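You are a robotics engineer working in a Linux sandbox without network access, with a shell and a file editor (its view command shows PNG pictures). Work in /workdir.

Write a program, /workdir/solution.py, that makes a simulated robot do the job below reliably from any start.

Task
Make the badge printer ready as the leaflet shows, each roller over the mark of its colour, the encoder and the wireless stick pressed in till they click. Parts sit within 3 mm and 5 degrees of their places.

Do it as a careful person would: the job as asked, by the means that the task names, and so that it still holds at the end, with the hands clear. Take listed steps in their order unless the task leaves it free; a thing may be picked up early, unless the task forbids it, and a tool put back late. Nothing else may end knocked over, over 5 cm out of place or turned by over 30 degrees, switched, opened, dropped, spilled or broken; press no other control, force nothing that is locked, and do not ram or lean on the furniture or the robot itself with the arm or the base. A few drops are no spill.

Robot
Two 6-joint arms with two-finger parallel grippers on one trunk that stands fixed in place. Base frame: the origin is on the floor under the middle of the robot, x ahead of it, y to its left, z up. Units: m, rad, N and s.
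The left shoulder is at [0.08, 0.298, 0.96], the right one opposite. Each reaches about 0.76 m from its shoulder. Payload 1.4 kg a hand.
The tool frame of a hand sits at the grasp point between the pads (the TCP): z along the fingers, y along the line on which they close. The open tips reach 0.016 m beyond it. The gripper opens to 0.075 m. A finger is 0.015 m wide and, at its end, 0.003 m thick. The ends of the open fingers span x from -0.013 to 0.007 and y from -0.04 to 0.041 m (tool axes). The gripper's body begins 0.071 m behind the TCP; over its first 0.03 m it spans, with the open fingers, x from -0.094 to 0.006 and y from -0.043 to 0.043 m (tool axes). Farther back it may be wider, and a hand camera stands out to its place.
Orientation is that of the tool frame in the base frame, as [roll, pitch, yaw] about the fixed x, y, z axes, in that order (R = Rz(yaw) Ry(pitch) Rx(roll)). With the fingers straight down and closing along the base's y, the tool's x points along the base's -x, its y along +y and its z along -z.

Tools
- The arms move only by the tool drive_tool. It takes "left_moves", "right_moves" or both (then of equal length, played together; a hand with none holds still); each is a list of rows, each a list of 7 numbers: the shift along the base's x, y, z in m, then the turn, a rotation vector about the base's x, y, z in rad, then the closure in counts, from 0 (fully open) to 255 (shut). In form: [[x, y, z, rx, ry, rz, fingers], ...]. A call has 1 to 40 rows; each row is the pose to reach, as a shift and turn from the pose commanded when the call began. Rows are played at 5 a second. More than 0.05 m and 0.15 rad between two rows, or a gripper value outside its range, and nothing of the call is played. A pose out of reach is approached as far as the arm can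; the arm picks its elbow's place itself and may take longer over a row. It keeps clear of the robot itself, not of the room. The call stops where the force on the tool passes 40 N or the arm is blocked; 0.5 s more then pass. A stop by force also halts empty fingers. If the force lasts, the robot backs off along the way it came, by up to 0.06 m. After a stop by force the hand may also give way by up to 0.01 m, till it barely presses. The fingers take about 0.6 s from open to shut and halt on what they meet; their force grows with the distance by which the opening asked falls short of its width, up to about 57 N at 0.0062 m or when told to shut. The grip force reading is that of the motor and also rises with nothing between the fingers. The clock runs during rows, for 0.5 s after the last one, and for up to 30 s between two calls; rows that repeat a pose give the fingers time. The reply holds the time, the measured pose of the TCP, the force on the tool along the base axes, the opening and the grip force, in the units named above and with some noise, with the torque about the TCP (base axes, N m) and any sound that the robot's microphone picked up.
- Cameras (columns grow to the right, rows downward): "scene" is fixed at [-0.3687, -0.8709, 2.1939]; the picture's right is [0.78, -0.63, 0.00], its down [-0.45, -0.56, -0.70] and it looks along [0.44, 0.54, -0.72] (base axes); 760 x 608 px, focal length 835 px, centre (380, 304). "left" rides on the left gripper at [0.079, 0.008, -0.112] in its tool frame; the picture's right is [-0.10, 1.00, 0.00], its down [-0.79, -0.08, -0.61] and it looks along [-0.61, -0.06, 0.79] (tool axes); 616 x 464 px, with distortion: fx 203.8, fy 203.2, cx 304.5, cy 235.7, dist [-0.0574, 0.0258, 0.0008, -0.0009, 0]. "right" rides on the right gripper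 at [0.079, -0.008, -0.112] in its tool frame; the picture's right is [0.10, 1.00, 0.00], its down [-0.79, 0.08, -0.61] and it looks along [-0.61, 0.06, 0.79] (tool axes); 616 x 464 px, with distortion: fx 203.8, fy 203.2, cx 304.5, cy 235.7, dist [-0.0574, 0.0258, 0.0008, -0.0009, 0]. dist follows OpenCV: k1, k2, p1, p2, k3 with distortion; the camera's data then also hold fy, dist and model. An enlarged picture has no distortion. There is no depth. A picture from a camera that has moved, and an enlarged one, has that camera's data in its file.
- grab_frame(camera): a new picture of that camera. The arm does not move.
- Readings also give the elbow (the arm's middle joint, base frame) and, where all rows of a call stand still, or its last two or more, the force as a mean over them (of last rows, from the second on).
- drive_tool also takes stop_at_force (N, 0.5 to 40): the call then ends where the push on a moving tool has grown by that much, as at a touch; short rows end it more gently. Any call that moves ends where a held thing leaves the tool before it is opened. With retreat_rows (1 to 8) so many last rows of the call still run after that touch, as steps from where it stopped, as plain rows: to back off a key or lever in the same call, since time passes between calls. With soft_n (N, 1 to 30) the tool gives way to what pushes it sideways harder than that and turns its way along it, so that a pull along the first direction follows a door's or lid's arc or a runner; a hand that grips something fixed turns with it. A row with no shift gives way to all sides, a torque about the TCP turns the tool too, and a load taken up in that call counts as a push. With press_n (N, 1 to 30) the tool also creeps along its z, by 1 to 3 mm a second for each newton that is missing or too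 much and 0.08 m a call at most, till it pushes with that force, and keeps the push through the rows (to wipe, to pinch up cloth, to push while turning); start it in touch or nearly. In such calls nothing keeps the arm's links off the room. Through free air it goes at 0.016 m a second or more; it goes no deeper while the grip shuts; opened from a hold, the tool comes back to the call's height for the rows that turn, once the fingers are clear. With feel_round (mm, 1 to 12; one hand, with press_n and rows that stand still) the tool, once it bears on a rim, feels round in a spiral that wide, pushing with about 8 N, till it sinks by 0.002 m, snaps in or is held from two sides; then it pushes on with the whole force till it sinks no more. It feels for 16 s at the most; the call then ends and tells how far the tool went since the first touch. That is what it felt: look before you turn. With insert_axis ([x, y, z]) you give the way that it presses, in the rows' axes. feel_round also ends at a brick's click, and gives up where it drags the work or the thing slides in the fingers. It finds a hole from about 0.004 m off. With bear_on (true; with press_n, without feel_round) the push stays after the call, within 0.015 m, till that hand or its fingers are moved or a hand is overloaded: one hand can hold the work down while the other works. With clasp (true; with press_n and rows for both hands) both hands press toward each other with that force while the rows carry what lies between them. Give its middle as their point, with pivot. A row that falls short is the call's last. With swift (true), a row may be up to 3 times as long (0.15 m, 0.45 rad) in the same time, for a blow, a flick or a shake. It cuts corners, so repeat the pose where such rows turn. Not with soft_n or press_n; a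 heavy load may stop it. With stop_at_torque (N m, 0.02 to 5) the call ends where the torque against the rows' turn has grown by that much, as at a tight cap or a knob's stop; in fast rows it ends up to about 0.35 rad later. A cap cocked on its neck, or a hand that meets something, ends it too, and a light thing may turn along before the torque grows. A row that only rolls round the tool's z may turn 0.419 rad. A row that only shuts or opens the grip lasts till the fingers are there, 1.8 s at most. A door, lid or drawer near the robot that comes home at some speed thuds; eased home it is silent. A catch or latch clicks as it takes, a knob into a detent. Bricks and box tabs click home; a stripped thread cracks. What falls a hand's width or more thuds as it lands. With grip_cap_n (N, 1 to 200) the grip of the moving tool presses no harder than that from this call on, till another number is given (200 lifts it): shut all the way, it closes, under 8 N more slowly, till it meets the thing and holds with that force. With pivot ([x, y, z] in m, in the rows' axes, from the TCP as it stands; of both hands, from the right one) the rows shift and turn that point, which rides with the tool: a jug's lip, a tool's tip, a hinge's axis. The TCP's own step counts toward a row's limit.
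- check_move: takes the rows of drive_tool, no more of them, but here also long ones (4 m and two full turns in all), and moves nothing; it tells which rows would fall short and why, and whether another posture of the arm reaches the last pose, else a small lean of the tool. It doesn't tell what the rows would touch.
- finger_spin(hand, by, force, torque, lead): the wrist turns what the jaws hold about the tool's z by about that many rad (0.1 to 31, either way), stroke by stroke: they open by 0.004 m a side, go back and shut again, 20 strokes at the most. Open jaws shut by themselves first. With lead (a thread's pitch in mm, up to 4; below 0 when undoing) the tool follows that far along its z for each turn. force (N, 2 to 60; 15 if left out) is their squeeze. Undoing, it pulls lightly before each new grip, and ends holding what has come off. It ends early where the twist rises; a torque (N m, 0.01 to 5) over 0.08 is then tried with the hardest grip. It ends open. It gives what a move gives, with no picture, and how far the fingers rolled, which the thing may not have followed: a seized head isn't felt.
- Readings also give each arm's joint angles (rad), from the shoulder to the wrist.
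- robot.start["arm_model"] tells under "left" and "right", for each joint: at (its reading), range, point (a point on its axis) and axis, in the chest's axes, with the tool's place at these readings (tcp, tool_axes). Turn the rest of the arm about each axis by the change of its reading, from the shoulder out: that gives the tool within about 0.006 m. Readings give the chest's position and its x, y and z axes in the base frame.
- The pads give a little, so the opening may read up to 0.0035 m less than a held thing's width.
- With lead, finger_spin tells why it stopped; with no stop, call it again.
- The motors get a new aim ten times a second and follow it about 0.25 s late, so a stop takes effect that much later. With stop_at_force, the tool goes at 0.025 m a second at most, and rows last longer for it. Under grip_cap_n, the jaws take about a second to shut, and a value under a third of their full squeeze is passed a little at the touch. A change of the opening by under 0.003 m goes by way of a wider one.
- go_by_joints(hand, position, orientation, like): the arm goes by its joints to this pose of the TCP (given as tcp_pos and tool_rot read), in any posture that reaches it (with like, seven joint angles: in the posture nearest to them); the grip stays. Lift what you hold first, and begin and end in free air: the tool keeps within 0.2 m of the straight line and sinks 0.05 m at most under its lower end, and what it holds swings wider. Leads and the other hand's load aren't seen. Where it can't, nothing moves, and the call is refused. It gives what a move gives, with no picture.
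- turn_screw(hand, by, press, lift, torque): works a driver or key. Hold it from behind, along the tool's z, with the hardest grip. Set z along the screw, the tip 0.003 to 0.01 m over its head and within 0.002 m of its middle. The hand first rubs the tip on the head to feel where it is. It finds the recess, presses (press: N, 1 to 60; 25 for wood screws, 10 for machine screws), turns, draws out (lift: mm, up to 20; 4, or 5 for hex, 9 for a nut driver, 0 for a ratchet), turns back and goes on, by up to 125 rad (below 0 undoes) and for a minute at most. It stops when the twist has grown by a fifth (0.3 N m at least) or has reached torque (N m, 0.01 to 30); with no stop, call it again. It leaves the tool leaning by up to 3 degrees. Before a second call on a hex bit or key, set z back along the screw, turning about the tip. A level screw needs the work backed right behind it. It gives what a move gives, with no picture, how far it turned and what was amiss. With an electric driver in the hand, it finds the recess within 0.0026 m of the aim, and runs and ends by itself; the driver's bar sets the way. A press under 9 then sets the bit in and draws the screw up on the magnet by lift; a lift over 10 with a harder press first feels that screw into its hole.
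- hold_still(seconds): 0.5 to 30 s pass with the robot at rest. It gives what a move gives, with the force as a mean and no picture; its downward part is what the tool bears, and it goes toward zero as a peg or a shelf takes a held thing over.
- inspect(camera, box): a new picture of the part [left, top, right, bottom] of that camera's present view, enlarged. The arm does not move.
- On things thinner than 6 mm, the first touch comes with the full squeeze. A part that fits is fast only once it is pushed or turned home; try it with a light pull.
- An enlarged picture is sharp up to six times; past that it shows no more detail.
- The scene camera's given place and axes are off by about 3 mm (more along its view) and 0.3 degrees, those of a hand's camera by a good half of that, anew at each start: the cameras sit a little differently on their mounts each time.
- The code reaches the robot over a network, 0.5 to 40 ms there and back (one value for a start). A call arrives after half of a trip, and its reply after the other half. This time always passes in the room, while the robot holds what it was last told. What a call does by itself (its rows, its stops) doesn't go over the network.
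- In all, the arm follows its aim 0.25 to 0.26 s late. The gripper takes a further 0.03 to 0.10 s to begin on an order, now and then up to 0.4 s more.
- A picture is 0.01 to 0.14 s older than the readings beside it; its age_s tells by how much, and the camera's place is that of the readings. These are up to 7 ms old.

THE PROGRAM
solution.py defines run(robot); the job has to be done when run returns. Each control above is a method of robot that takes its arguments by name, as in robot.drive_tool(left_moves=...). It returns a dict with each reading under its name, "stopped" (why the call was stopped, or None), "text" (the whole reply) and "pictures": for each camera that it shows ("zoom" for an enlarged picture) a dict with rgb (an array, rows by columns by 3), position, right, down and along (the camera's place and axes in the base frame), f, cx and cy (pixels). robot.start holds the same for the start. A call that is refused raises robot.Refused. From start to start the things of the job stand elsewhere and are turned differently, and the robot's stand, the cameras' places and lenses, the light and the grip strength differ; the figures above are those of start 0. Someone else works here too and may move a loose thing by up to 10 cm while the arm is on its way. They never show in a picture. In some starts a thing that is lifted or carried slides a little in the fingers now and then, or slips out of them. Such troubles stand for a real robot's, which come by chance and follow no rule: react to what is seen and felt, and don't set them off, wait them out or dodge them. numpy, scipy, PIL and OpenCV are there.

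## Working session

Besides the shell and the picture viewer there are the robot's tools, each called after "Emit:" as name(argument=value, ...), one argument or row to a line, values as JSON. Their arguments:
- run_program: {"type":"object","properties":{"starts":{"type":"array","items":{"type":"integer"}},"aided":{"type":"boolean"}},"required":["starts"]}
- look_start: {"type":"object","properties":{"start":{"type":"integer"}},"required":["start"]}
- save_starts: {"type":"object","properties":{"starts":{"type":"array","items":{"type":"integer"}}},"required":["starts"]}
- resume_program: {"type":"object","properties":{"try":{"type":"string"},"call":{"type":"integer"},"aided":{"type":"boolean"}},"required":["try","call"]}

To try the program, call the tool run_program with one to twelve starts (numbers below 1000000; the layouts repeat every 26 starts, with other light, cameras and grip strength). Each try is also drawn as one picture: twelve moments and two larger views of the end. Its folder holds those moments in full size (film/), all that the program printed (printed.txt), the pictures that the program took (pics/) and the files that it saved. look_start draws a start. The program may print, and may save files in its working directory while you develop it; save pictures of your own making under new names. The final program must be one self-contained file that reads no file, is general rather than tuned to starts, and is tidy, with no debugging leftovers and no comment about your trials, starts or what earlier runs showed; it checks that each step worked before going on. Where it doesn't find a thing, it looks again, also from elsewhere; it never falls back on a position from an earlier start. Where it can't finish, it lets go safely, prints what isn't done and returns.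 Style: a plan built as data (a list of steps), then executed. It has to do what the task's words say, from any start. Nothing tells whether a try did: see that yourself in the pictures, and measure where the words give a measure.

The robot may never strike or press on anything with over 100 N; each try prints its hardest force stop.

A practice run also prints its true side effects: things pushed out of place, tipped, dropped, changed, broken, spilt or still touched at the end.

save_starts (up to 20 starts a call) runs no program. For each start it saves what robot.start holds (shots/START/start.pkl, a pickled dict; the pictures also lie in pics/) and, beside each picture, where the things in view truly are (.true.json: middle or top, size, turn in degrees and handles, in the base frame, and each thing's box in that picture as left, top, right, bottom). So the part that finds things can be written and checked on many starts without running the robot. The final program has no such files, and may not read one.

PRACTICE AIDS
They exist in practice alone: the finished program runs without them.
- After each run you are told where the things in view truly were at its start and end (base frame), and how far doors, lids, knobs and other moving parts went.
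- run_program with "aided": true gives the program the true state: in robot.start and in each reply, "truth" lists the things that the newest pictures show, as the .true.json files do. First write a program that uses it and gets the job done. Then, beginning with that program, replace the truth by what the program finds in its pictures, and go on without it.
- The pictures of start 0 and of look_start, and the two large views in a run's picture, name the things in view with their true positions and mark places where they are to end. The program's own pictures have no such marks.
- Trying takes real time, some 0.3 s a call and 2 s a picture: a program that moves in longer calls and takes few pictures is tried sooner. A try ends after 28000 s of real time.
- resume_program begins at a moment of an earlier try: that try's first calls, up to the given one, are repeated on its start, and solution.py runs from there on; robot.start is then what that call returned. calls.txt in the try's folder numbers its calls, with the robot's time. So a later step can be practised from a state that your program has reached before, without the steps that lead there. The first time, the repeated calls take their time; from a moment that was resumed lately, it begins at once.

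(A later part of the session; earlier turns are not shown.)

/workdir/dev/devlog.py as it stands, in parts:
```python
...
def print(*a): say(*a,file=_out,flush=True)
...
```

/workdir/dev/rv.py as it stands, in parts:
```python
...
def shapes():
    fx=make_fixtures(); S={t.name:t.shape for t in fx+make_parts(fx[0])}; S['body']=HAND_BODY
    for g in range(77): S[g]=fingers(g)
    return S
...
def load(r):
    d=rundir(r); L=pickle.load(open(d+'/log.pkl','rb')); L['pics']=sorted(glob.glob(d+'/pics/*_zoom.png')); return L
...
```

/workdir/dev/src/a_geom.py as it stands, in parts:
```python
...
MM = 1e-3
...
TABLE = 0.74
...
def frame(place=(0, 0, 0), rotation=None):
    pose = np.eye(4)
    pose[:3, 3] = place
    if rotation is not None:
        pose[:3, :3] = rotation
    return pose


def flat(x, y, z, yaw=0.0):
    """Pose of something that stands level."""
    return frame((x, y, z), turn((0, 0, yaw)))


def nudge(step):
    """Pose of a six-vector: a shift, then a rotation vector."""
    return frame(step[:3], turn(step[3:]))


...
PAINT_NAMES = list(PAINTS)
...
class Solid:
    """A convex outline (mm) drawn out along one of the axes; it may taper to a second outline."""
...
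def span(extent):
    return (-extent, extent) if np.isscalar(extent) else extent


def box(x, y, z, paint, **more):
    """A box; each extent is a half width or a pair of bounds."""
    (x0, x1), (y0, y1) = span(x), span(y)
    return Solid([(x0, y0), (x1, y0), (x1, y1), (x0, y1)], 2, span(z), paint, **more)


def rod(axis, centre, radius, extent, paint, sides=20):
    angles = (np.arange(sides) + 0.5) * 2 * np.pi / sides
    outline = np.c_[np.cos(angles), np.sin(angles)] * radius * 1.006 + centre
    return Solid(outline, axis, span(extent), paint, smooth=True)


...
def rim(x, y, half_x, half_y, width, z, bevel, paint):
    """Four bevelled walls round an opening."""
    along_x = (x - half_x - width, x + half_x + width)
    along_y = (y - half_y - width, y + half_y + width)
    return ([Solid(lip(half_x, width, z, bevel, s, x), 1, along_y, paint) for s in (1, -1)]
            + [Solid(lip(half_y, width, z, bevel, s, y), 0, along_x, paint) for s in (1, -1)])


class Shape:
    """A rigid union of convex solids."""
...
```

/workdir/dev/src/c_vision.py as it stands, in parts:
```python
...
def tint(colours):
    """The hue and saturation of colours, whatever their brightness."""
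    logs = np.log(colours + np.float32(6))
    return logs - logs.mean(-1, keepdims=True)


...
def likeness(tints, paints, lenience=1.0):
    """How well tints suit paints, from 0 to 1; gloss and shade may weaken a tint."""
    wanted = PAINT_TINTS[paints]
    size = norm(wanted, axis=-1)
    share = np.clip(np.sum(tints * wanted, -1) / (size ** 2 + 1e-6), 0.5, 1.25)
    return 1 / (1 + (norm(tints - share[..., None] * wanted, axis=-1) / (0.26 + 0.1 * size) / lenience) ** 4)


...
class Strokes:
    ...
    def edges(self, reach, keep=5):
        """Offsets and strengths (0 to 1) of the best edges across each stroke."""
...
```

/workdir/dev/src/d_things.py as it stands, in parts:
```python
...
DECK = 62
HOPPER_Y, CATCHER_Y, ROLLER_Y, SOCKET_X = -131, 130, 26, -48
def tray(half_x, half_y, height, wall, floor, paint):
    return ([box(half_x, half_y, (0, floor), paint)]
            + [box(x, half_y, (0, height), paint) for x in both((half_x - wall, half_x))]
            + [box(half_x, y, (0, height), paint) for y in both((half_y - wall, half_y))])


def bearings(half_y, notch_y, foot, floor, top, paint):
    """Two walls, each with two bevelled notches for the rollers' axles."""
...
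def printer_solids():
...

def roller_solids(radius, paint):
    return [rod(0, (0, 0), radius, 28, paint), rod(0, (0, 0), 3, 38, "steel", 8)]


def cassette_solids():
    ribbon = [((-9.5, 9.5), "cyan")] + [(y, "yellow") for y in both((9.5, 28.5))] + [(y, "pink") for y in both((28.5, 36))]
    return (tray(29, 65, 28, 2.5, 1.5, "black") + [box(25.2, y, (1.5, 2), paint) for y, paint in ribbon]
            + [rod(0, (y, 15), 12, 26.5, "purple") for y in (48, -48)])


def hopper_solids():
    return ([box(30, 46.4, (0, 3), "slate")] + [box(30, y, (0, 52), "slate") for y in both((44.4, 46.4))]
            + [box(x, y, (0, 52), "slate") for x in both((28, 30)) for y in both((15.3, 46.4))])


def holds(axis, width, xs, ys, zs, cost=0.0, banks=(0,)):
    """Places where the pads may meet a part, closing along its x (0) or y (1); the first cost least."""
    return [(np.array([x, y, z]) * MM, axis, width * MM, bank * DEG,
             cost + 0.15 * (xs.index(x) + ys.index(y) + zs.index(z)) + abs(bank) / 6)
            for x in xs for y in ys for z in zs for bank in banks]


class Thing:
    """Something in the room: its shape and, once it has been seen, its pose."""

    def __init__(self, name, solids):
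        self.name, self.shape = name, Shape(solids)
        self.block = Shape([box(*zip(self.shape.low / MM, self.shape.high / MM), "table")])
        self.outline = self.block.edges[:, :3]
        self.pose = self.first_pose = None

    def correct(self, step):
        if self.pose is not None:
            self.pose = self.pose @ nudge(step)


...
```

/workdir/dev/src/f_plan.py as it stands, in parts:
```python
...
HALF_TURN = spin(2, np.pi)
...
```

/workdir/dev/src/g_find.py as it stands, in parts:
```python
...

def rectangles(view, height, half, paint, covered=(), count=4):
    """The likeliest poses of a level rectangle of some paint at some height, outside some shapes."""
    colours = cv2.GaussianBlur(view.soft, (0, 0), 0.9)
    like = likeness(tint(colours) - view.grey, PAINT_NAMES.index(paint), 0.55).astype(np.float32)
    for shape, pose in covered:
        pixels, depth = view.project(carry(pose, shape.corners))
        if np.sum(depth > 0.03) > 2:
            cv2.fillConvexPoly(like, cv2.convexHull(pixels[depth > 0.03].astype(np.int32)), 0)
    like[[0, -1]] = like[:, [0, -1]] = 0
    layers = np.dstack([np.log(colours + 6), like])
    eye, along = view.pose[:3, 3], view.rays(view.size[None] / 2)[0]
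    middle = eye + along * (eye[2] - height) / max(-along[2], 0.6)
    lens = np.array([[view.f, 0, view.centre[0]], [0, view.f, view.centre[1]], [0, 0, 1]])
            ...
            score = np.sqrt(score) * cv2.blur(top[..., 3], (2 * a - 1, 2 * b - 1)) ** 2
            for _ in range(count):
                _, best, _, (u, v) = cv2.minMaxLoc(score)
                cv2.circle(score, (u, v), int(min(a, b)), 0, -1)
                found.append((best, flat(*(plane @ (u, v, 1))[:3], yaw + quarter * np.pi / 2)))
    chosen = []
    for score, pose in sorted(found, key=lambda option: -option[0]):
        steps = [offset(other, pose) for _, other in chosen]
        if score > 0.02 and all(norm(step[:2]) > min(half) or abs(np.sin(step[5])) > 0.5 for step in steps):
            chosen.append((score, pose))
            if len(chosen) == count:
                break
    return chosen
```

```bash
cd /workdir/dev; python - <<'E'
import json,numpy as np
L=json.load(open('layouts.json'))
for k,v in L.items():
    if 'roller rest' in v and 'feed roller' in v and 'cleaning roller' in v:
        r=v['roller rest']; a=np.radians(r['yaw']+90); R=np.array([[np.cos(a),np.sin(a)],[-np.sin(a),np.cos(a)]])
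        print(k,[(R@(np.array(v[n]['centre'][:2])-r['centre'][:2])*1000).round().tolist() for n in ('feed roller','cleaning roller')],v.get('badge printer',{}).get('yaw'),end=' | ')
E
cat > /tmp/edit.py <<'E'
p='src/d_things.py'; s=open(p).read()
s=s.replace('''def roller_solids(radius, paint):
    return [rod(0, (0, 0), radius, 28, paint), rod(0, (0, 0), 3, 38, "steel", 8)]
''','''def roller_solids(radius, paint, axle=(0, 0)):
    return [rod(0, axle, radius, 28, paint), rod(0, axle, 3, 38, "steel", 8)]


def stick_solids(z=0):
    return [box(4.5, 9, (z + 9, z + 38), "orange", fillet=1), box(2.25, 6, (z, z + 9), "steel")]
''')
a=s.index('class Thing:')
s=s[:a]+'''def face(half_x, half_y, z, *paints, y=0):
    """A level rectangle by which a thing can be spotted."""
    return np.array([0, y, z]) * MM, np.array([half_x, half_y]) * MM, paints


class Thing:
    """Something in the room: its shape and, once it has been seen, its pose and how sure that sighting was.

    A holder is looked for together with the parts that it holds."""

    def __init__(self, name, solids, faces, load=(), load_solids=()):
        self.name, self.shape, self.sought = name, Shape(solids), Shape([*solids, *load_solids])
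        self.block = Shape([box(*zip(self.shape.low / MM, self.shape.high / MM), "table")])
        self.outline = self.block.edges[:, :3]
        self.rests = [(flat(0, 0, TABLE - self.shape.low[2]), faces)]
        self.load = {part: frame(np.array(place) * MM) for part, place in load}
        self.pose = self.first_pose = None
        self.merit = 0.0

    def correct(self, step):
        if self.pose is not None:
            self.pose = self.pose @ nudge(step)


class Part(Thing):
    """A thing to be fitted to another, and its weight (N).

    It meets its guides at some height over its seat, which catch it from some distance,
    it may be let go at some heights, and it may take some force to click."""

    def __init__(self, name, solids, top, weight, base, place, guide, catch, grips, drops=(0,), click=0):
        super().__init__(name, solids, [top])
        self.weight, self.base, self.place = weight, base, frame(np.array(place) * MM)
        self.guide, self.catch, self.drops = guide * MM, catch * MM, np.array(drops) * MM
        self.holds, self.click = grips, click

    def seat(self):
        return self.base.pose @ self.place


def make_parts(printer):
    banks = (0, 4, -4, 8, -8, 12, -12)
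    hopper = Part("hopper", hopper_solids(), face(30, 46.4, 52, "slate"), 0.8, printer, (0, HOPPER_Y, DECK), 9, 2.2,
                  holds(0, 60, (0,), (31, -31), (38,), cost=0.3)
                  + holds(1, 2, (0, 15, -15), (45.4, -45.4), (40,), cost=0.5))
    return [
        Part("feed roller", roller_solids(11, "red"), face(28, 11, 0, "red"),
             0.3, printer, (0, ROLLER_Y, DECK + 13), 13, 2.4, holds(1, 22, (0, 8, -8), (0,), (0, 2))),
        Part("cleaning roller", roller_solids(8, "blue"), face(28, 8, 0, "blue"),
             0.2, printer, (0, -ROLLER_Y, DECK + 13), 13, 2.4, holds(1, 16, (0, 8, -8), (0,), (0, 2))),
        Part("encoder", [box(15, 9, (0, 20), "yellow")], face(15, 9, 20, "yellow"), 0.1, printer, (0, 0, DECK), 7, 1.3,
             holds(1, 18, (0,), (0,), (17, 19)) + holds(0, 30, (0,), (0,), (17, 19)), drops=(0, 3), click=10),
        Part("ribbon cassette", cassette_solids(), face(29, 65, 28, "purple", "yellow", "cyan"),
             0.8, printer, (0, 0, DECK + 27), 11, 2.2,
             holds(0, 58, (0,), (0, 20, -20, 38, -38), (17,))
             + holds(1, 29, (0, 12, -12), (50.5, -50.5), (17,), cost=1.0), drops=(0, 3)),
        Part("hood", [box(43, 73, (0, 62), "teal"), box(7, 28, (59, 80), "black", fillet=3)], face(43, 73, 62, "teal"),
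             1.6, printer, (0, 0, DECK), 38, 2.2,
             holds(1, 56, (0,), (0,), (72,)) + holds(0, 14, (0,), (0, 12, -12), (72,))),
        hopper,
        Part("card stack", [box(27, 43, (0, 20), "white")], face(27, 43, 20, "white"), 1.2, hopper, (0, 0, 3), 49, 1.1,
             holds(0, 54, (0,), (0, 5, -5, 10, -10, 28, -28), (15.5,), banks=banks), drops=(19, 24, 30, 36, 42)),
        Part("card weight", [box(26, 41, (0, 8), "gold"), box(5, 14, (6, 20), "gold", fillet=1.5)], face(26, 41, 8, "gold"),
             2.9, hopper, (0, 0, 23), 29, 1.8,
             holds(1, 28, (0,), (0,), (17.5,)) + holds(0, 10, (0,), (0,), (17.5,)), drops=(0, 6, 12)),
        Part("hopper lid", [box(27.5, 43.9, (0, 6), "teal"), box(30, 46.4, (6, 8.5), "teal"),
                            box(5, 18, (6.5, 23), "black", fillet=2)], face(30, 46.4, 8.5, "teal"),
             0.5, hopper, (0, 0, 46), 6, 1.1, holds(1, 36, (0,), (0,), (18,)) + holds(0, 10, (0,), (0,), (18,))),
        Part("catcher", tray(30, 48, 28, 2.6, 2.5, "beige"), face(30, 48, 28, "beige"),
             0.4, printer, (0, CATCHER_Y, DECK), 7, 2.2,
             holds(0, 60, (0,), (0, 18, -18, 34, -34), (19,))
             + holds(1, 2.6, (0, 15, -15), (46.7, -46.7), (19,), cost=0.5)
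             + holds(0, 2.6, (28.7, -28.7), (0, 18, -18, 32, -32), (19,), cost=0.5)),
        Part("wireless stick", stick_solids(), face(4.5, 9, 38, "orange"), 0.1, printer, (SOCKET_X, CATCHER_Y, DECK), 9, 1.3,
             holds(1, 18, (0,), (0,), (28, 33)) + holds(0, 9, (0,), (0,), (28, 33)), click=17),
    ]


def make_fixtures():
    return [
        Thing("printer", printer_solids(), [face(26, 6, DECK, "red", y=ROLLER_Y), face(26, 6, DECK, "blue", y=-ROLLER_Y)]),
        Thing("leaflet", [Solid([(-96, 0), (-92, 0), (60, 263), (56, 265)], 1, span(210), "white")], []),
        Thing("roller rest", [box(42, 46, (0, 4), "wood")] + bearings(44, 24, 4, 14, 24, "wood"),
              [face(28, 11, 17, "red", y=-24), face(28, 8, 17, "blue", y=24), face(42, 46, 4, "wood")],
              [("feed roller", (0, -24, 17)), ("cleaning roller", (0, 24, 17))],
              roller_solids(11, "red", (-24, 17)) + roller_solids(8, "blue", (24, 17))),
        Thing("stick stand", [box(16.5, 14.3, (0, 10), "wood")] + rim(0, 0, 2.6, 6.4, 5.1, (10, 18.5), (2, 2), "wood"),
              [face(4.5, 9, 48, "orange"), face(16.5, 14.3, 10, "wood")], [("wireless stick", (0, 0, 10))], stick_solids(10)),
    ]
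'''
open(p,'w').write(s)

p='src/g_find.py'; s=open(p).read()
s=s.replace('def rectangles(view, height, half, paint, covered=(), count=4):\n    """The likeliest poses of a level rectangle of some paint at some height, outside some shapes."""','def rectangles(view, height, half, paints, covered, count=3):\n    """The likeliest poses of a level rectangle of some paints at some height, outside some shapes."""')
s=s.replace('''    like = likeness(tint(colours) - view.grey, PAINT_NAMES.index(paint), 0.55).astype(np.float32)
''','''    tints = tint(colours) - view.grey
    like = np.max([likeness(tints, PAINT_NAMES.index(paint), 0.55) for paint in paints], 0).astype(np.float32)
''').replace('score > 0.02 and','score > 0.08 and')
s+='''

def guesses(view, thing, rests, covered):
    """Poses at which a thing may lie in a view, each with its promise from 0 to 1."""
    for rest, faces in rests:
        for place, half, paints in faces:
            for score, pose in rectangles(view, rest[2, 3] + place[2], half, paints, covered):
                for flip in (np.eye(4), HALF_TURN)[:1 + (norm(place[:2]) > 0 or len(faces) > 2)]:
                    yield min(score / 0.55, 1) ** 0.4, pose @ flip @ frame(-place, rest[:3, :3])
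'''
open(p,'w').write(s)
E
python /tmp/edit.py
```

```text
0 [[0.0, -24.0], [1.0, 24.0]] -90.0 | 1 [[-0.0, -23.0], [0.0, 25.0]] -90.0 | 10 [[0.0, -24.0], [-0.0, 24.0]] -90.0 | 11 [[-0.0, -24.0], [0.0, 24.0]] -90.0 | 12 [[0.0, -23.0], [-0.0, 24.0]] -90.0 | 13 [[-0.0, -23.0], [0.0, 24.0]] -90.0 | 14 [[1.0, -23.0], [-0.0, 24.0]] -90.0 | 15 [[1.0, -24.0], [0.0, 24.0]] -90.0 | 16 [[1.0, -23.0], [0.0, 25.0]] -90.0 | 17 [[-0.0, -23.0], [-1.0, 24.0]] -90.0 | 18 [[0.0, -23.0], [-1.0, 24.0]] -90.0 | 19 [[-0.0, -23.0], [-0.0, 25.0]] -90.0 | 2 [[-0.0, -23.0], [0.0, 25.0]] -90.0 | 3 [[0.0, -24.0], [-0.0, 24.0]] -90.0 | 4 [[0.0, -23.0], [-0.0, 24.0]] None | 5 [[0.0, -23.0], [-1.0, 25.0]] -90.0 | 6 [[-0.0, -23.0], [-0.0, 25.0]] -90.0 | 7 [[0.0, -23.0], [0.0, 25.0]] -90.0 | 8 [[1.0, -24.0], [0.0, 24.0]] None | 9 [[-0.0, -23.0], [-0.0, 25.0]] -90.0 | 
```

```bash
cd /workdir/dev; ls -la . src; wc -l src/*.py; cat mk.sh
```

```text
.:
total 20104
drwxr-xr-x 3 agent agent    4096 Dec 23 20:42 .
drwxr-xr-x 7 agent agent    4096 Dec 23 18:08 ..
-rw-r--r-- 1 agent agent    3419 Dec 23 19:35 aided.py
-rw-r--r-- 1 agent agent    2576 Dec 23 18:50 bundle.py
-rw-r--r-- 1 agent agent    1414 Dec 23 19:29 col.py
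-rw-r--r-- 1 agent agent    3457 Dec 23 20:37 devlog.py
-rw-r--r-- 1 agent agent    2104 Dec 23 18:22 exp1.py
-rw-r--r-- 1 agent agent    1659 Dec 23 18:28 exp2.py
-rw-r--r-- 1 agent agent    2565 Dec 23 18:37 exp3.py
-rw-r--r-- 1 agent agent    1838 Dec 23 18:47 exp4.py
-rw-r--r-- 1 agent agent     924 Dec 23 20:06 exp5.py
-rw-r--r-- 1 agent agent    1239 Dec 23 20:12 exp6.py
-rw-r--r-- 1 agent agent    2117 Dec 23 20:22 exp7.py
-rw-r--r-- 1 agent agent    2202 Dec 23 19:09 fake.py
-rw-r--r-- 1 agent agent     693 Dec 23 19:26 fr.py
-rw-r--r-- 1 agent agent     849 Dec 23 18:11 kin0.py
-rw-r--r-- 1 agent agent    2203 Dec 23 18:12 kin1.py
-rw-r--r-- 1 agent agent     779 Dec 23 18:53 lay.py
-rw-r--r-- 1 agent agent   52357 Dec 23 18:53 layouts.json
-rw-r--r-- 1 agent agent     951 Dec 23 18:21 lib.py
-rw-r--r-- 1 agent agent  658274 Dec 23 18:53 m1.png
-rw-r--r-- 1 agent agent 4536195 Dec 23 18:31 m2.png
-rwxr-xr-x 1 agent agent     577 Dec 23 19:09 mk.sh
-rw-r--r-- 1 agent agent    2193 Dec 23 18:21 models_p.py
-rw-r--r-- 1 agent agent    2880 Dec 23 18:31 models_q.py
-rw-r--r-- 1 agent agent     714 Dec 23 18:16 mont.py
-rw-r--r-- 1 agent agent  815473 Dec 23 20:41 ov.png
-rw-r--r-- 1 agent agent     810 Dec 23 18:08 ov.py
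-rw-r--r-- 1 agent agent 2778055 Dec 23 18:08 ov0.png
-rw-r--r-- 1 agent agent 2701085 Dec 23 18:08 ov12.png
-rw-r--r-- 1 agent agent 2674267 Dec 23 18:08 ov16.png
-rw-r--r-- 1 agent agent 2570756 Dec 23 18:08 ov4.png
-rw-r--r-- 1 agent agent 2598529 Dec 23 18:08 ov8.png
-rw-r--r-- 1 agent agent    1589 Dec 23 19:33 rv.py
-rw-r--r-- 1 agent agent    2295 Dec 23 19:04 sim.py
drwxr-xr-x 2 agent agent    4096 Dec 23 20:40 src
-rw-r--r-- 1 agent agent     491 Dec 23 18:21 t1.py
-rw-r--r-- 1 agent agent     438 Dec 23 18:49 t10.py
-rw-r--r-- 1 agent agent    2149 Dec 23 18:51 t11.py
-rw-r--r-- 1 agent agent     971 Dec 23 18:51 t12.py
-rw-r--r-- 1 agent agent    1077 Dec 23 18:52 t13.py
-rw-r--r-- 1 agent agent     658 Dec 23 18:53 t14.py
-rw-r--r-- 1 agent agent     362 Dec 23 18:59 t15.py
-rw-r--r-- 1 agent agent    1455 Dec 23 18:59 t16.py
-rw-r--r-- 1 agent agent     451 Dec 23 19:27 t17.py
-rw-r--r-- 1 agent agent     414 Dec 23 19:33 t18.py
-rw-r--r-- 1 agent agent    1079 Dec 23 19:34 t19.py
-rw-r--r-- 1 agent agent   15500 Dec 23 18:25 t2.pkl
-rw-r--r-- 1 agent agent     964 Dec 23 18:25 t2.py
-rw-r--r-- 1 agent agent     575 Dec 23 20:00 t20.py
-rw-r--r-- 1 agent agent     619 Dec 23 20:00 t21.py
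-rw-r--r-- 1 agent agent  881336 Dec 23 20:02 t22.pkl
-rw-r--r-- 1 agent agent    1065 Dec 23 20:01 t22.py
-rw-r--r-- 1 agent agent     695 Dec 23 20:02 t23.py
-rw-r--r-- 1 agent agent    1278 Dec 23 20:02 t24.py
-rw-r--r-- 1 agent agent    1236 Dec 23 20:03 t25.py
-rw-r--r-- 1 agent agent    1947 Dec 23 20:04 t26.py
-rw-r--r-- 1 agent agent    1029 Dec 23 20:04 t27.py
-rw-r--r-- 1 agent agent     929 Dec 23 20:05 t28.py
-rw-r--r-- 1 agent agent     859 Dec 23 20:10 t29.py
-rw-r--r-- 1 agent agent   19602 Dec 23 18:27 t3.pkl
-rw-r--r-- 1 agent agent    1338 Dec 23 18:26 t3.py
-rw-r--r-- 1 agent agent     848 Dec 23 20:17 t30.py
-rw-r--r-- 1 agent agent    1626 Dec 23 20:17 t31.py
-rw-r--r-- 1 agent agent     323 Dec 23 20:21 t32.py
-rw-r--r-- 1 agent agent     228 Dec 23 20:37 t33.py
-rw-r--r-- 1 agent agent    1495 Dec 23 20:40 t34.py
-rw-r--r-- 1 agent agent     673 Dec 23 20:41 t35.py
-rw-r--r-- 1 agent agent    1871 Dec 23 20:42 t36.py
-rw-r--r-- 1 agent agent     290 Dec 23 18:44 t4.py
-rw-r--r-- 1 agent agent    1190 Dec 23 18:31 t5.py
-rw-r--r-- 1 agent agent     648 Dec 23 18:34 t6.py
-rw-r--r-- 1 agent agent    2487 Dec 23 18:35 t7.py
-rw-r--r-- 1 agent agent     971 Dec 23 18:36 t8.py
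-rw-r--r-- 1 agent agent    1311 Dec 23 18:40 t9.py
-rw-r--r-- 1 agent agent    1884 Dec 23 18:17 tri.py

src:
total 92
drwxr-xr-x 2 agent agent  4096 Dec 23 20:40 .
drwxr-xr-x 3 agent agent  4096 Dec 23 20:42 ..
-rw-r--r-- 1 agent agent  9757 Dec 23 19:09 a_geom.py
-rw-r--r-- 1 agent agent  5427 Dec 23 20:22 b_arm.py
-rw-r--r-- 1 agent agent 10813 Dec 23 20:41 c_vision.py
-rw-r--r-- 1 agent agent  9197 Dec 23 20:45 d_things.py
-rw-r--r-- 1 agent agent 15519 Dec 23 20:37 e_motion.py
-rw-r--r-- 1 agent agent  7268 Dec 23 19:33 f_plan.py
-rw-r--r-- 1 agent agent  3379 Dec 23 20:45 g_find.py
-rw-r--r-- 1 agent agent 10602 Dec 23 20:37 h_job.py
  240 src/a_geom.py
  115 src/b_arm.py
  208 src/c_vision.py
  158 src/d_things.py
  306 src/e_motion.py
  144 src/f_plan.py
   56 src/g_find.py
  231 src/h_job.py
 1458 total
#!/bin/bash
# usage: mk.sh extra.py...
cd /workdir/dev
python - "$@" <<'P'
import sys,glob,json
s=''.join(open(f).read() for f in sorted(glob.glob('src/*.py')))
for f in sys.argv[1:]:
    if f=='aided.py':
        L={int(k):{n:[*e['centre'][:2],e['yaw']] for n,e in v.items()} for k,v in json.load(open('layouts.json')).items()}
        L[4].update({'badge printer':[.58,.13,-90],'stick stand':L[4]['wireless stick']}); L[8]['badge printer']=[.53,.18,-90]
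        s+='\nLAY='+repr(L)+'\n'
    s+='\n'+open(f).read()
open('../solution.py','w').write(s); compile(s,'s','exec')
P
```

```bash
cd /workdir/dev; cat src/a_geom.py src/b_arm.py
```

```text
from functools import lru_cache
from itertools import product

import cv2
import numpy as np
from numpy.linalg import inv, norm

MM = 1e-3
DEG = np.pi / 180
UP = np.array([0.0, 0.0, 1.0])
TABLE = 0.74


# ---------------------------------------------------------------- rigid motions

def turn(vector):
    """Rotation matrix of a rotation vector."""
    return cv2.Rodrigues(np.asarray(vector, float))[0]


def unturn(rotation):
    """Rotation vector of a rotation matrix."""
    m = rotation[:3, :3]
    axis = 0.5 * np.array([m[2, 1] - m[1, 2], m[0, 2] - m[2, 0], m[1, 0] - m[0, 1]])
    sine, cosine = norm(axis), 0.5 * (np.trace(m) - 1)
    if cosine < -0.99:
        return cv2.Rodrigues(np.ascontiguousarray(m))[0].ravel()
    return axis * (np.arctan2(sine, cosine) / sine if sine > 1e-12 else 1.0)


def frame(place=(0, 0, 0), rotation=None):
    pose = np.eye(4)
    pose[:3, 3] = place
    if rotation is not None:
        pose[:3, :3] = rotation
    return pose


def flat(x, y, z, yaw=0.0):
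    """Pose of something that stands level."""
    return frame((x, y, z), turn((0, 0, yaw)))


def nudge(step):
    """Pose of a six-vector: a shift, then a rotation vector."""
    return frame(step[:3], turn(step[3:]))


def offset(a, b):
    """The six-vector that leads from pose a to pose b, in the axes of a."""
    d = inv(a) @ b
    return np.r_[d[:3, 3], unturn(d)]


def adjoint(pose):
    """Carries six-vectors from the axes of a pose to those of its parent."""
    r, (x, y, z) = pose[:3, :3], pose[:3, 3]
    a = np.zeros((6, 6))
    a[:3, :3] = a[3:, 3:] = r
    a[:3, 3:] = np.array([[0, -z, y], [z, 0, -x], [-y, x, 0]]) @ r
    return a


def carry(pose, points):
    return np.asarray(points) @ pose[:3, :3].T + pose[:3, 3]


def carry_each(poses, points):
    return points @ poses[..., :3, :3].swapaxes(-1, -2) + poses[..., None, :3, 3]


def shifted(pose, shift):
    return frame(pose[:3, 3] + shift, pose[:3, :3])


def heading(pose):
    return np.arctan2(pose[1, 0], pose[0, 0])


def unit(v):
    return v / np.maximum(norm(v, axis=-1, keepdims=True), 1e-12)


def spread(mm, degrees):
    """Covariance of a six-vector from standard deviations."""
    return np.diag(np.r_[np.ones(3) * mm * MM, np.ones(3) * degrees * DEG] ** 2)


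# ---------------------------------------------------------------- shapes

# Colours relative to the table top; None where the colour is not known.
PAINTS = {
    "table": (1.0, 1.0, 1.0), "deck": (0.34, 0.34, 0.37), "black": (0.2, 0.2, 0.21),
    "grey": (0.62, 0.64, 0.7), "slate": (0.38, 0.42, 0.48), "beige": (1.2, 1.18, 1.13),
    "white": (1.3, 1.3, 1.3), "teal": (0.24, 0.8, 0.85), "red": (1.08, 0.3, 0.27),
    "blue": (0.3, 0.68, 1.28), "yellow": (1.35, 1.12, 0.3), "gold": (1.0, 0.78, 0.25),
    "orange": (1.3, 0.65, 0.15), "wood": (0.98, 0.72, 0.48), "purple": (0.8, 0.27, 0.65),
    "cyan": (0.2, 0.85, 1.15), "pink": (1.0, 0.2, 0.55), "olive": (0.62, 0.7, 0.56),
    "steel": None,
}
PAINT_NAMES = list(PAINTS)
PAINT_RGB = np.array([c or (np.nan,) * 3 for c in PAINTS.values()])


class Solid:
    """A convex outline (mm) drawn out along one of the axes; it may taper to a second outline."""

    def __init__(self, outline, axis, span, paint, fillet=0.0, smooth=False, taper=None):
        count = len(outline)
        across = [k for k in range(3) if k != axis]
        low, high = np.zeros((2, count, 3))
        low[:, across], high[:, across] = outline, outline if taper is None else taper
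        low[:, axis], high[:, axis] = min(span), max(span)
        low, high = low * MM, high * MM
        walls = unit(np.cross(np.roll(low, -1, 0) - low, high - low))
        walls *= np.sign(np.sum(walls * (low - low.mean(0)), 1))[:, None]
        cap = np.tile(np.eye(3)[axis], (count, 1))
        self.corners = np.r_[low, high]
        self.normals = np.r_[walls, -cap[:1], cap[:1]]
        self.levels = np.sum(self.normals * np.r_[low, low[:1], high[:1]], 1)
        self.paint, self.fillet = PAINT_NAMES.index(paint), fillet * MM
        none = np.zeros((count, 1))
        self.edges = np.r_[np.c_[low, high, walls, np.roll(walls, 1, 0), none + smooth],
                           np.c_[low, np.roll(low, -1, 0), walls, -cap, none],
                           np.c_[high, np.roll(high, -1, 0), walls, cap, none]]


def span(extent):
    return (-extent, extent) if np.isscalar(extent) else extent


def box(x, y, z, paint, **more):
    """A box; each extent is a half width or a pair of bounds."""
    (x0, x1), (y0, y1) = span(x), span(y)
    return Solid([(x0, y0), (x1, y0), (x1, y1), (x0, y1)], 2, span(z), paint, **more)


def rod(axis, centre, radius, extent, paint, sides=20):
    angles = (np.arange(sides) + 0.5) * 2 * np.pi / sides
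    outline = np.c_[np.cos(angles), np.sin(angles)] * radius * 1.006 + centre
    return Solid(outline, axis, span(extent), paint, smooth=True)


def both(extent):
    return [extent, (-extent[1], -extent[0])]


def lip(inner, width, z, bevel, side, centre=0.0):
    """Outline of a wall that is bevelled on its inner side."""
    points = [(inner, z[0]), (inner + width, z[0]), (inner + width, z[1]),
              (inner + bevel[0], z[1]), (inner, z[1] - bevel[1])]
    return [(centre + side * u, v) for u, v in points]


def rim(x, y, half_x, half_y, width, z, bevel, paint):
    """Four bevelled walls round an opening."""
    along_x = (x - half_x - width, x + half_x + width)
    along_y = (y - half_y - width, y + half_y + width)
    return ([Solid(lip(half_x, width, z, bevel, s, x), 1, along_y, paint) for s in (1, -1)]
            + [Solid(lip(half_y, width, z, bevel, s, y), 0, along_x, paint) for s in (1, -1)])


class Shape:
    """A rigid union of convex solids."""

    def __init__(self, solids):
        self.solids = solids
        self.normals = np.concatenate([s.normals for s in solids]).astype(np.float32)
        self.levels = np.concatenate([s.levels for s in solids]).astype(np.float32)
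        sizes = [len(s.levels) for s in solids]
        self.first = np.cumsum([0] + sizes[:-1])
        self.owner = np.repeat(np.arange(len(solids)), sizes)
        self.paints = np.array([s.paint for s in solids])
        self.corners = np.concatenate([s.corners for s in solids])
        self.low, self.high = self.corners.min(0), self.corners.max(0)
        self.middle = (self.low + self.high) / 2
        self.radius = norm(self.high - self.low) / 2
        pieces = []
        for solid in solids:
            for edge in solid.edges:
                a, b = edge[:3], edge[3:6]
                length = norm(b - a)
                if length < 0.4 * MM + 2 * solid.fillet:
                    continue
                trim = solid.fillet / length
                cuts = np.linspace(trim, 1 - trim, int(length / 0.02) + 2)[:, None]
                ends = a + cuts * (b - a)
                pieces += [np.r_[p, q, edge[6:], solid.fillet] for p, q in zip(ends, ends[1:])]
        self.edges = np.array(pieces)

    def cast(self, eye, rays):
        """Distance, face normal and paint where unit rays from the eye first meet the shape."""
        distance = np.full(len(rays), np.inf)
        normal, paint = np.zeros((len(rays), 3)), np.zeros(len(rays), int)
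        towards = self.middle - eye
        near = np.flatnonzero(towards @ towards - (rays @ towards) ** 2 < self.radius ** 2)
        if len(near):
            slope = self.normals @ rays[near].T.astype(np.float32)
            slope[np.abs(slope) < 1e-9] = 1e-9
            reach = (self.levels - self.normals @ eye).astype(np.float32)[:, None] / slope
            entries = np.where(slope < 0, reach, -np.inf)
            enter = np.maximum.reduceat(entries, self.first)
            leave = np.minimum.reduceat(np.where(slope > 0, reach, np.inf), self.first)
            enter[(enter > leave) | (enter < 0)] = np.inf
            solid, nearest = enter.argmin(0), enter.min(0)
            face = np.where(self.owner[:, None] == solid, entries, -np.inf).argmax(0)
            distance[near], normal[near], paint[near] = nearest, self.normals[face], self.paints[solid]
        return distance, normal, paint

    def gap(self, points):
        """Lower bound of the distance of points from the shape; negative inside."""
        heights = self.normals @ points.T.astype(np.float32) - self.levels[:, None]
        return np.maximum.reduceat(heights, self.first).min(0)


def cast(scene, eye, rays):
    """Like Shape.cast for a list of (shape, pose); a ray that meets nothing shows the table."""
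    distance = np.full(len(rays), np.inf)
    normal, paint = np.tile(UP, (len(rays), 1)), np.zeros(len(rays), int)
    for shape, pose in scene:
        r = pose[:3, :3]
        d, n, p = shape.cast((eye - pose[:3, 3]) @ r, rays @ r)
        nearer = d < distance
        distance[nearer], normal[nearer], paint[nearer] = d[nearer], n[nearer] @ r.T, p[nearer]
    return distance, normal, paint


def room(points, radii, wanted, obstacles):
    """For each set of balls, the least share of its wanted room that a ball has (at most 1)."""
    share = np.minimum((points[..., 2] - TABLE - radii) / wanted, 1.0)
    radii, wanted = np.broadcast_to(radii, share.shape), np.broadcast_to(wanted, share.shape)
    low, high = points.reshape(-1, 3).min(0), points.reshape(-1, 3).max(0)
    for shape, pose in obstacles:
        middle = carry(pose, shape.middle)
        if norm(middle - np.clip(middle, low, high)) < shape.radius + 0.08:
            local = carry(inv(pose), points)
            near = np.all(np.abs(local - shape.middle) < (shape.high - shape.low) / 2 + (radii + wanted)[..., None], -1)
            if near.any():
                share[near] = np.minimum(share[near], (shape.gap(local[near]) - radii[near]) / wanted[near])
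    return share.min(-1)


# ---------------------------------------------------------------- the arms

SIDES = {"left": 1, "right": -1}
SHOULDER = np.array([0.06, 0.3, 0.96])
SHOULDER_OFFSET, UPPER_ARM, FOREARM, WRIST = 0.02, 0.264, 0.2523, 0.074
TOOL_OFFSET = np.array([0.044, 0.0, 0.1664])
# Joint angles are counted from the arm that stands straight up, about these axes.
JOINT_AXES = (2, 1, 1, 1, 0, 2)
JOINT_LOW = np.array([-2.58, -1.536, 0.0, -1.295, -1.536, -2.059])
JOINT_HIGH = np.array([2.58, 2.059, 2.814, 1.776, 1.536, 2.059])
FULL_GAP = 0.075
PAD = np.array([0.5, 0.0, 10.5]) * MM


def spin(axis, angles):
    """Poses turned by some angles about one of the axes."""
    i, j = (axis + 1) % 3, (axis + 2) % 3
    poses = np.tile(np.eye(4), np.shape(angles) + (1, 1))
    poses[..., i, i] = poses[..., j, j] = np.cos(angles)
    poses[..., j, i], poses[..., i, j] = np.sin(angles), -np.sin(angles)
    return poses


def links(side, joints):
    """The frames behind each of the six joints, and that of the tool."""
    steps = (SHOULDER * (1, side, 1), (SHOULDER_OFFSET, 0, 0), (0, 0, UPPER_ARM),
             (0, 0, FOREARM), (0, 0, WRIST), (0, 0, 0))
    pose, frames = np.eye(4), []
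    for k, (step, axis) in enumerate(zip(steps, JOINT_AXES)):
        pose = pose @ frame(step) @ spin(axis, joints[..., k])
        frames.append(pose)
    return frames + [pose @ frame(TOOL_OFFSET)]


def twists(frames):
    """The six-vectors by which the joints move the hand, in the axes of the room."""
    return np.array([adjoint(pose)[:, 3 + axis] for pose, axis in zip(frames, JOINT_AXES)]).T


def postures(side, poses):
    """Joint angles for tool poses; out of reach, the elbow is straight."""
    r, place = poses[..., :3, :3], poses[..., :3, 3]
    wrist = place - r @ TOOL_OFFSET - SHOULDER * (1, side, 1)
    swing = np.arctan2(wrist[..., 1], wrist[..., 0])
    outward = np.stack([np.cos(swing), np.sin(swing), 0 * swing], -1)
    across = np.cross(UP, outward)
    lean = np.sum(r[..., 2] * across, -1)
    link = unit(r[..., 2] - lean[..., None] * across)
    hub = wrist - WRIST * link
    out, height = np.sum(hub * outward, -1) - SHOULDER_OFFSET, hub[..., 2]
    cosine = (out ** 2 + height ** 2 - UPPER_ARM ** 2 - FOREARM ** 2) / (2 * UPPER_ARM * FOREARM)
    bend = np.arccos(np.clip(cosine, -1, 1))
    lift = np.arctan2(out, height) - np.arctan2(FOREARM * np.sin(bend), UPPER_ARM + FOREARM * np.cos(bend))
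    pitch = np.arctan2(np.sum(link * outward, -1), link[..., 2]) % (2 * np.pi)
    x0 = np.cross(across, link)
    roll = np.arctan2(np.sum(r[..., 0] * np.cross(r[..., 2], x0), -1), np.sum(r[..., 0] * x0, -1))
    return np.stack([swing, lift, bend, pitch - lift - bend, -np.arcsin(np.clip(lean, -1, 1)), roll], -1)


def strain(joints):
    """The cost of postures near a joint's end or at full stretch; infinite where too near."""
    room = np.minimum(joints - JOINT_LOW, JOINT_HIGH - joints) / DEG
    least, easy = np.array([5, 5, 14, 5, 5, 5]), np.array([15, 15, 48, 15, 15, 15])
    cost = np.clip((easy - room) / (easy - least), 0, None) ** 2 @ (1, 1, 4, 1, 1, 1)
    return np.where(np.all(room > least, -1), cost, np.inf)


def hand_rotation(yaw, tilt):
    """The tool's axes, with the camera looking toward yaw and the fingers leaning that way by tilt."""
    return turn((0, 0, yaw)) @ turn((0, -tilt, 0)) @ np.diag([-1.0, 1.0, -1.0])


def from_angles(angles):
    roll, pitch, yaw = angles
    return turn((0, 0, yaw)) @ turn((0, pitch, 0)) @ turn((roll, 0, 0))


def to_angles(r):
    return [float(np.arctan2(r[2, 1], r[2, 2])), float(-np.arcsin(np.clip(r[2, 0], -1, 1))),
            float(np.arctan2(r[1, 0], r[0, 0]))]


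# Cuts through a shut finger, from the root to the tip: z, the bounds in x, the bounds in y (mm).
FINGER = np.array([(-62, -94, 6, 4, 25), (-51, -56, 5.6, 4, 25.2), (-10.5, -29.4, 6.5, 0.9, 7.3), (16, -5.1, 6, 0, 2.9)])
HAND_BODY = Shape([box((-96, 8), 62, (-88, -50), "black"), rod(2, (-44, 0), 30, (-200, -88), "black", 8)])


@lru_cache(maxsize=None)
def fingers(gap_mm):
    """The outer parts of both fingers at an opening."""
    def cut(row, side):
        _, x0, x1, y0, y1 = row
        return [(x, side * (y + gap_mm / 2)) for x, y in ((x0, y0), (x1, y0), (x1, y1), (x0, y1))]
    shape = Shape([Solid(cut(a, side), 2, (a[0], b[0]), "black", taper=cut(b, side))
                   for a, b in zip(FINGER[1:], FINGER[2:]) for side in (1, -1)])
    heights = shape.edges[:, [2, 5]]
    shape.edges = shape.edges[(np.ptp(heights, axis=1) > 0.1 * MM) | (heights[:, 0] > 0.015)]
    return shape


@lru_cache(maxsize=None)
def hand_balls(gap_mm):
    """Balls that outline the hand: place in the tool's axes, radius, and the room each should have."""
    balls = []
    for z in (16, 12, 8, 3, -3, -10.5, -19, -28, -39, -51, -57):
        x0, x1, *faces = (np.interp(z, FINGER[:, 0], FINGER[:, k]) for k in range(1, 5))
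        for x in np.linspace(x0, x1, 3 + (z < 5) + (z < -15)):
            balls += [(x, side * (y + gap_mm / 2), z, 0, 2.5 + 0.05 * (16 - z)) for y in faces for side in (1, -1)]
    half = max(43, 25 + gap_mm / 2)
    balls += [(x, y, z, 0, 8) for x in np.linspace(-96, 8, 5) for y in np.linspace(-half, half, 5) for z in (-62, -88)]
    balls += [(x, 0, -121, 7, 8) for x in (10, 35, 60)] + [(86, y, -121, 16, 9) for y in (-9, 9)]
    balls += [(-44, 0, -105, 32, 10), (-44, 0, -135, 32, 10), (-44, 0, -166, 42, 12)]
    return np.array(balls) * MM
```

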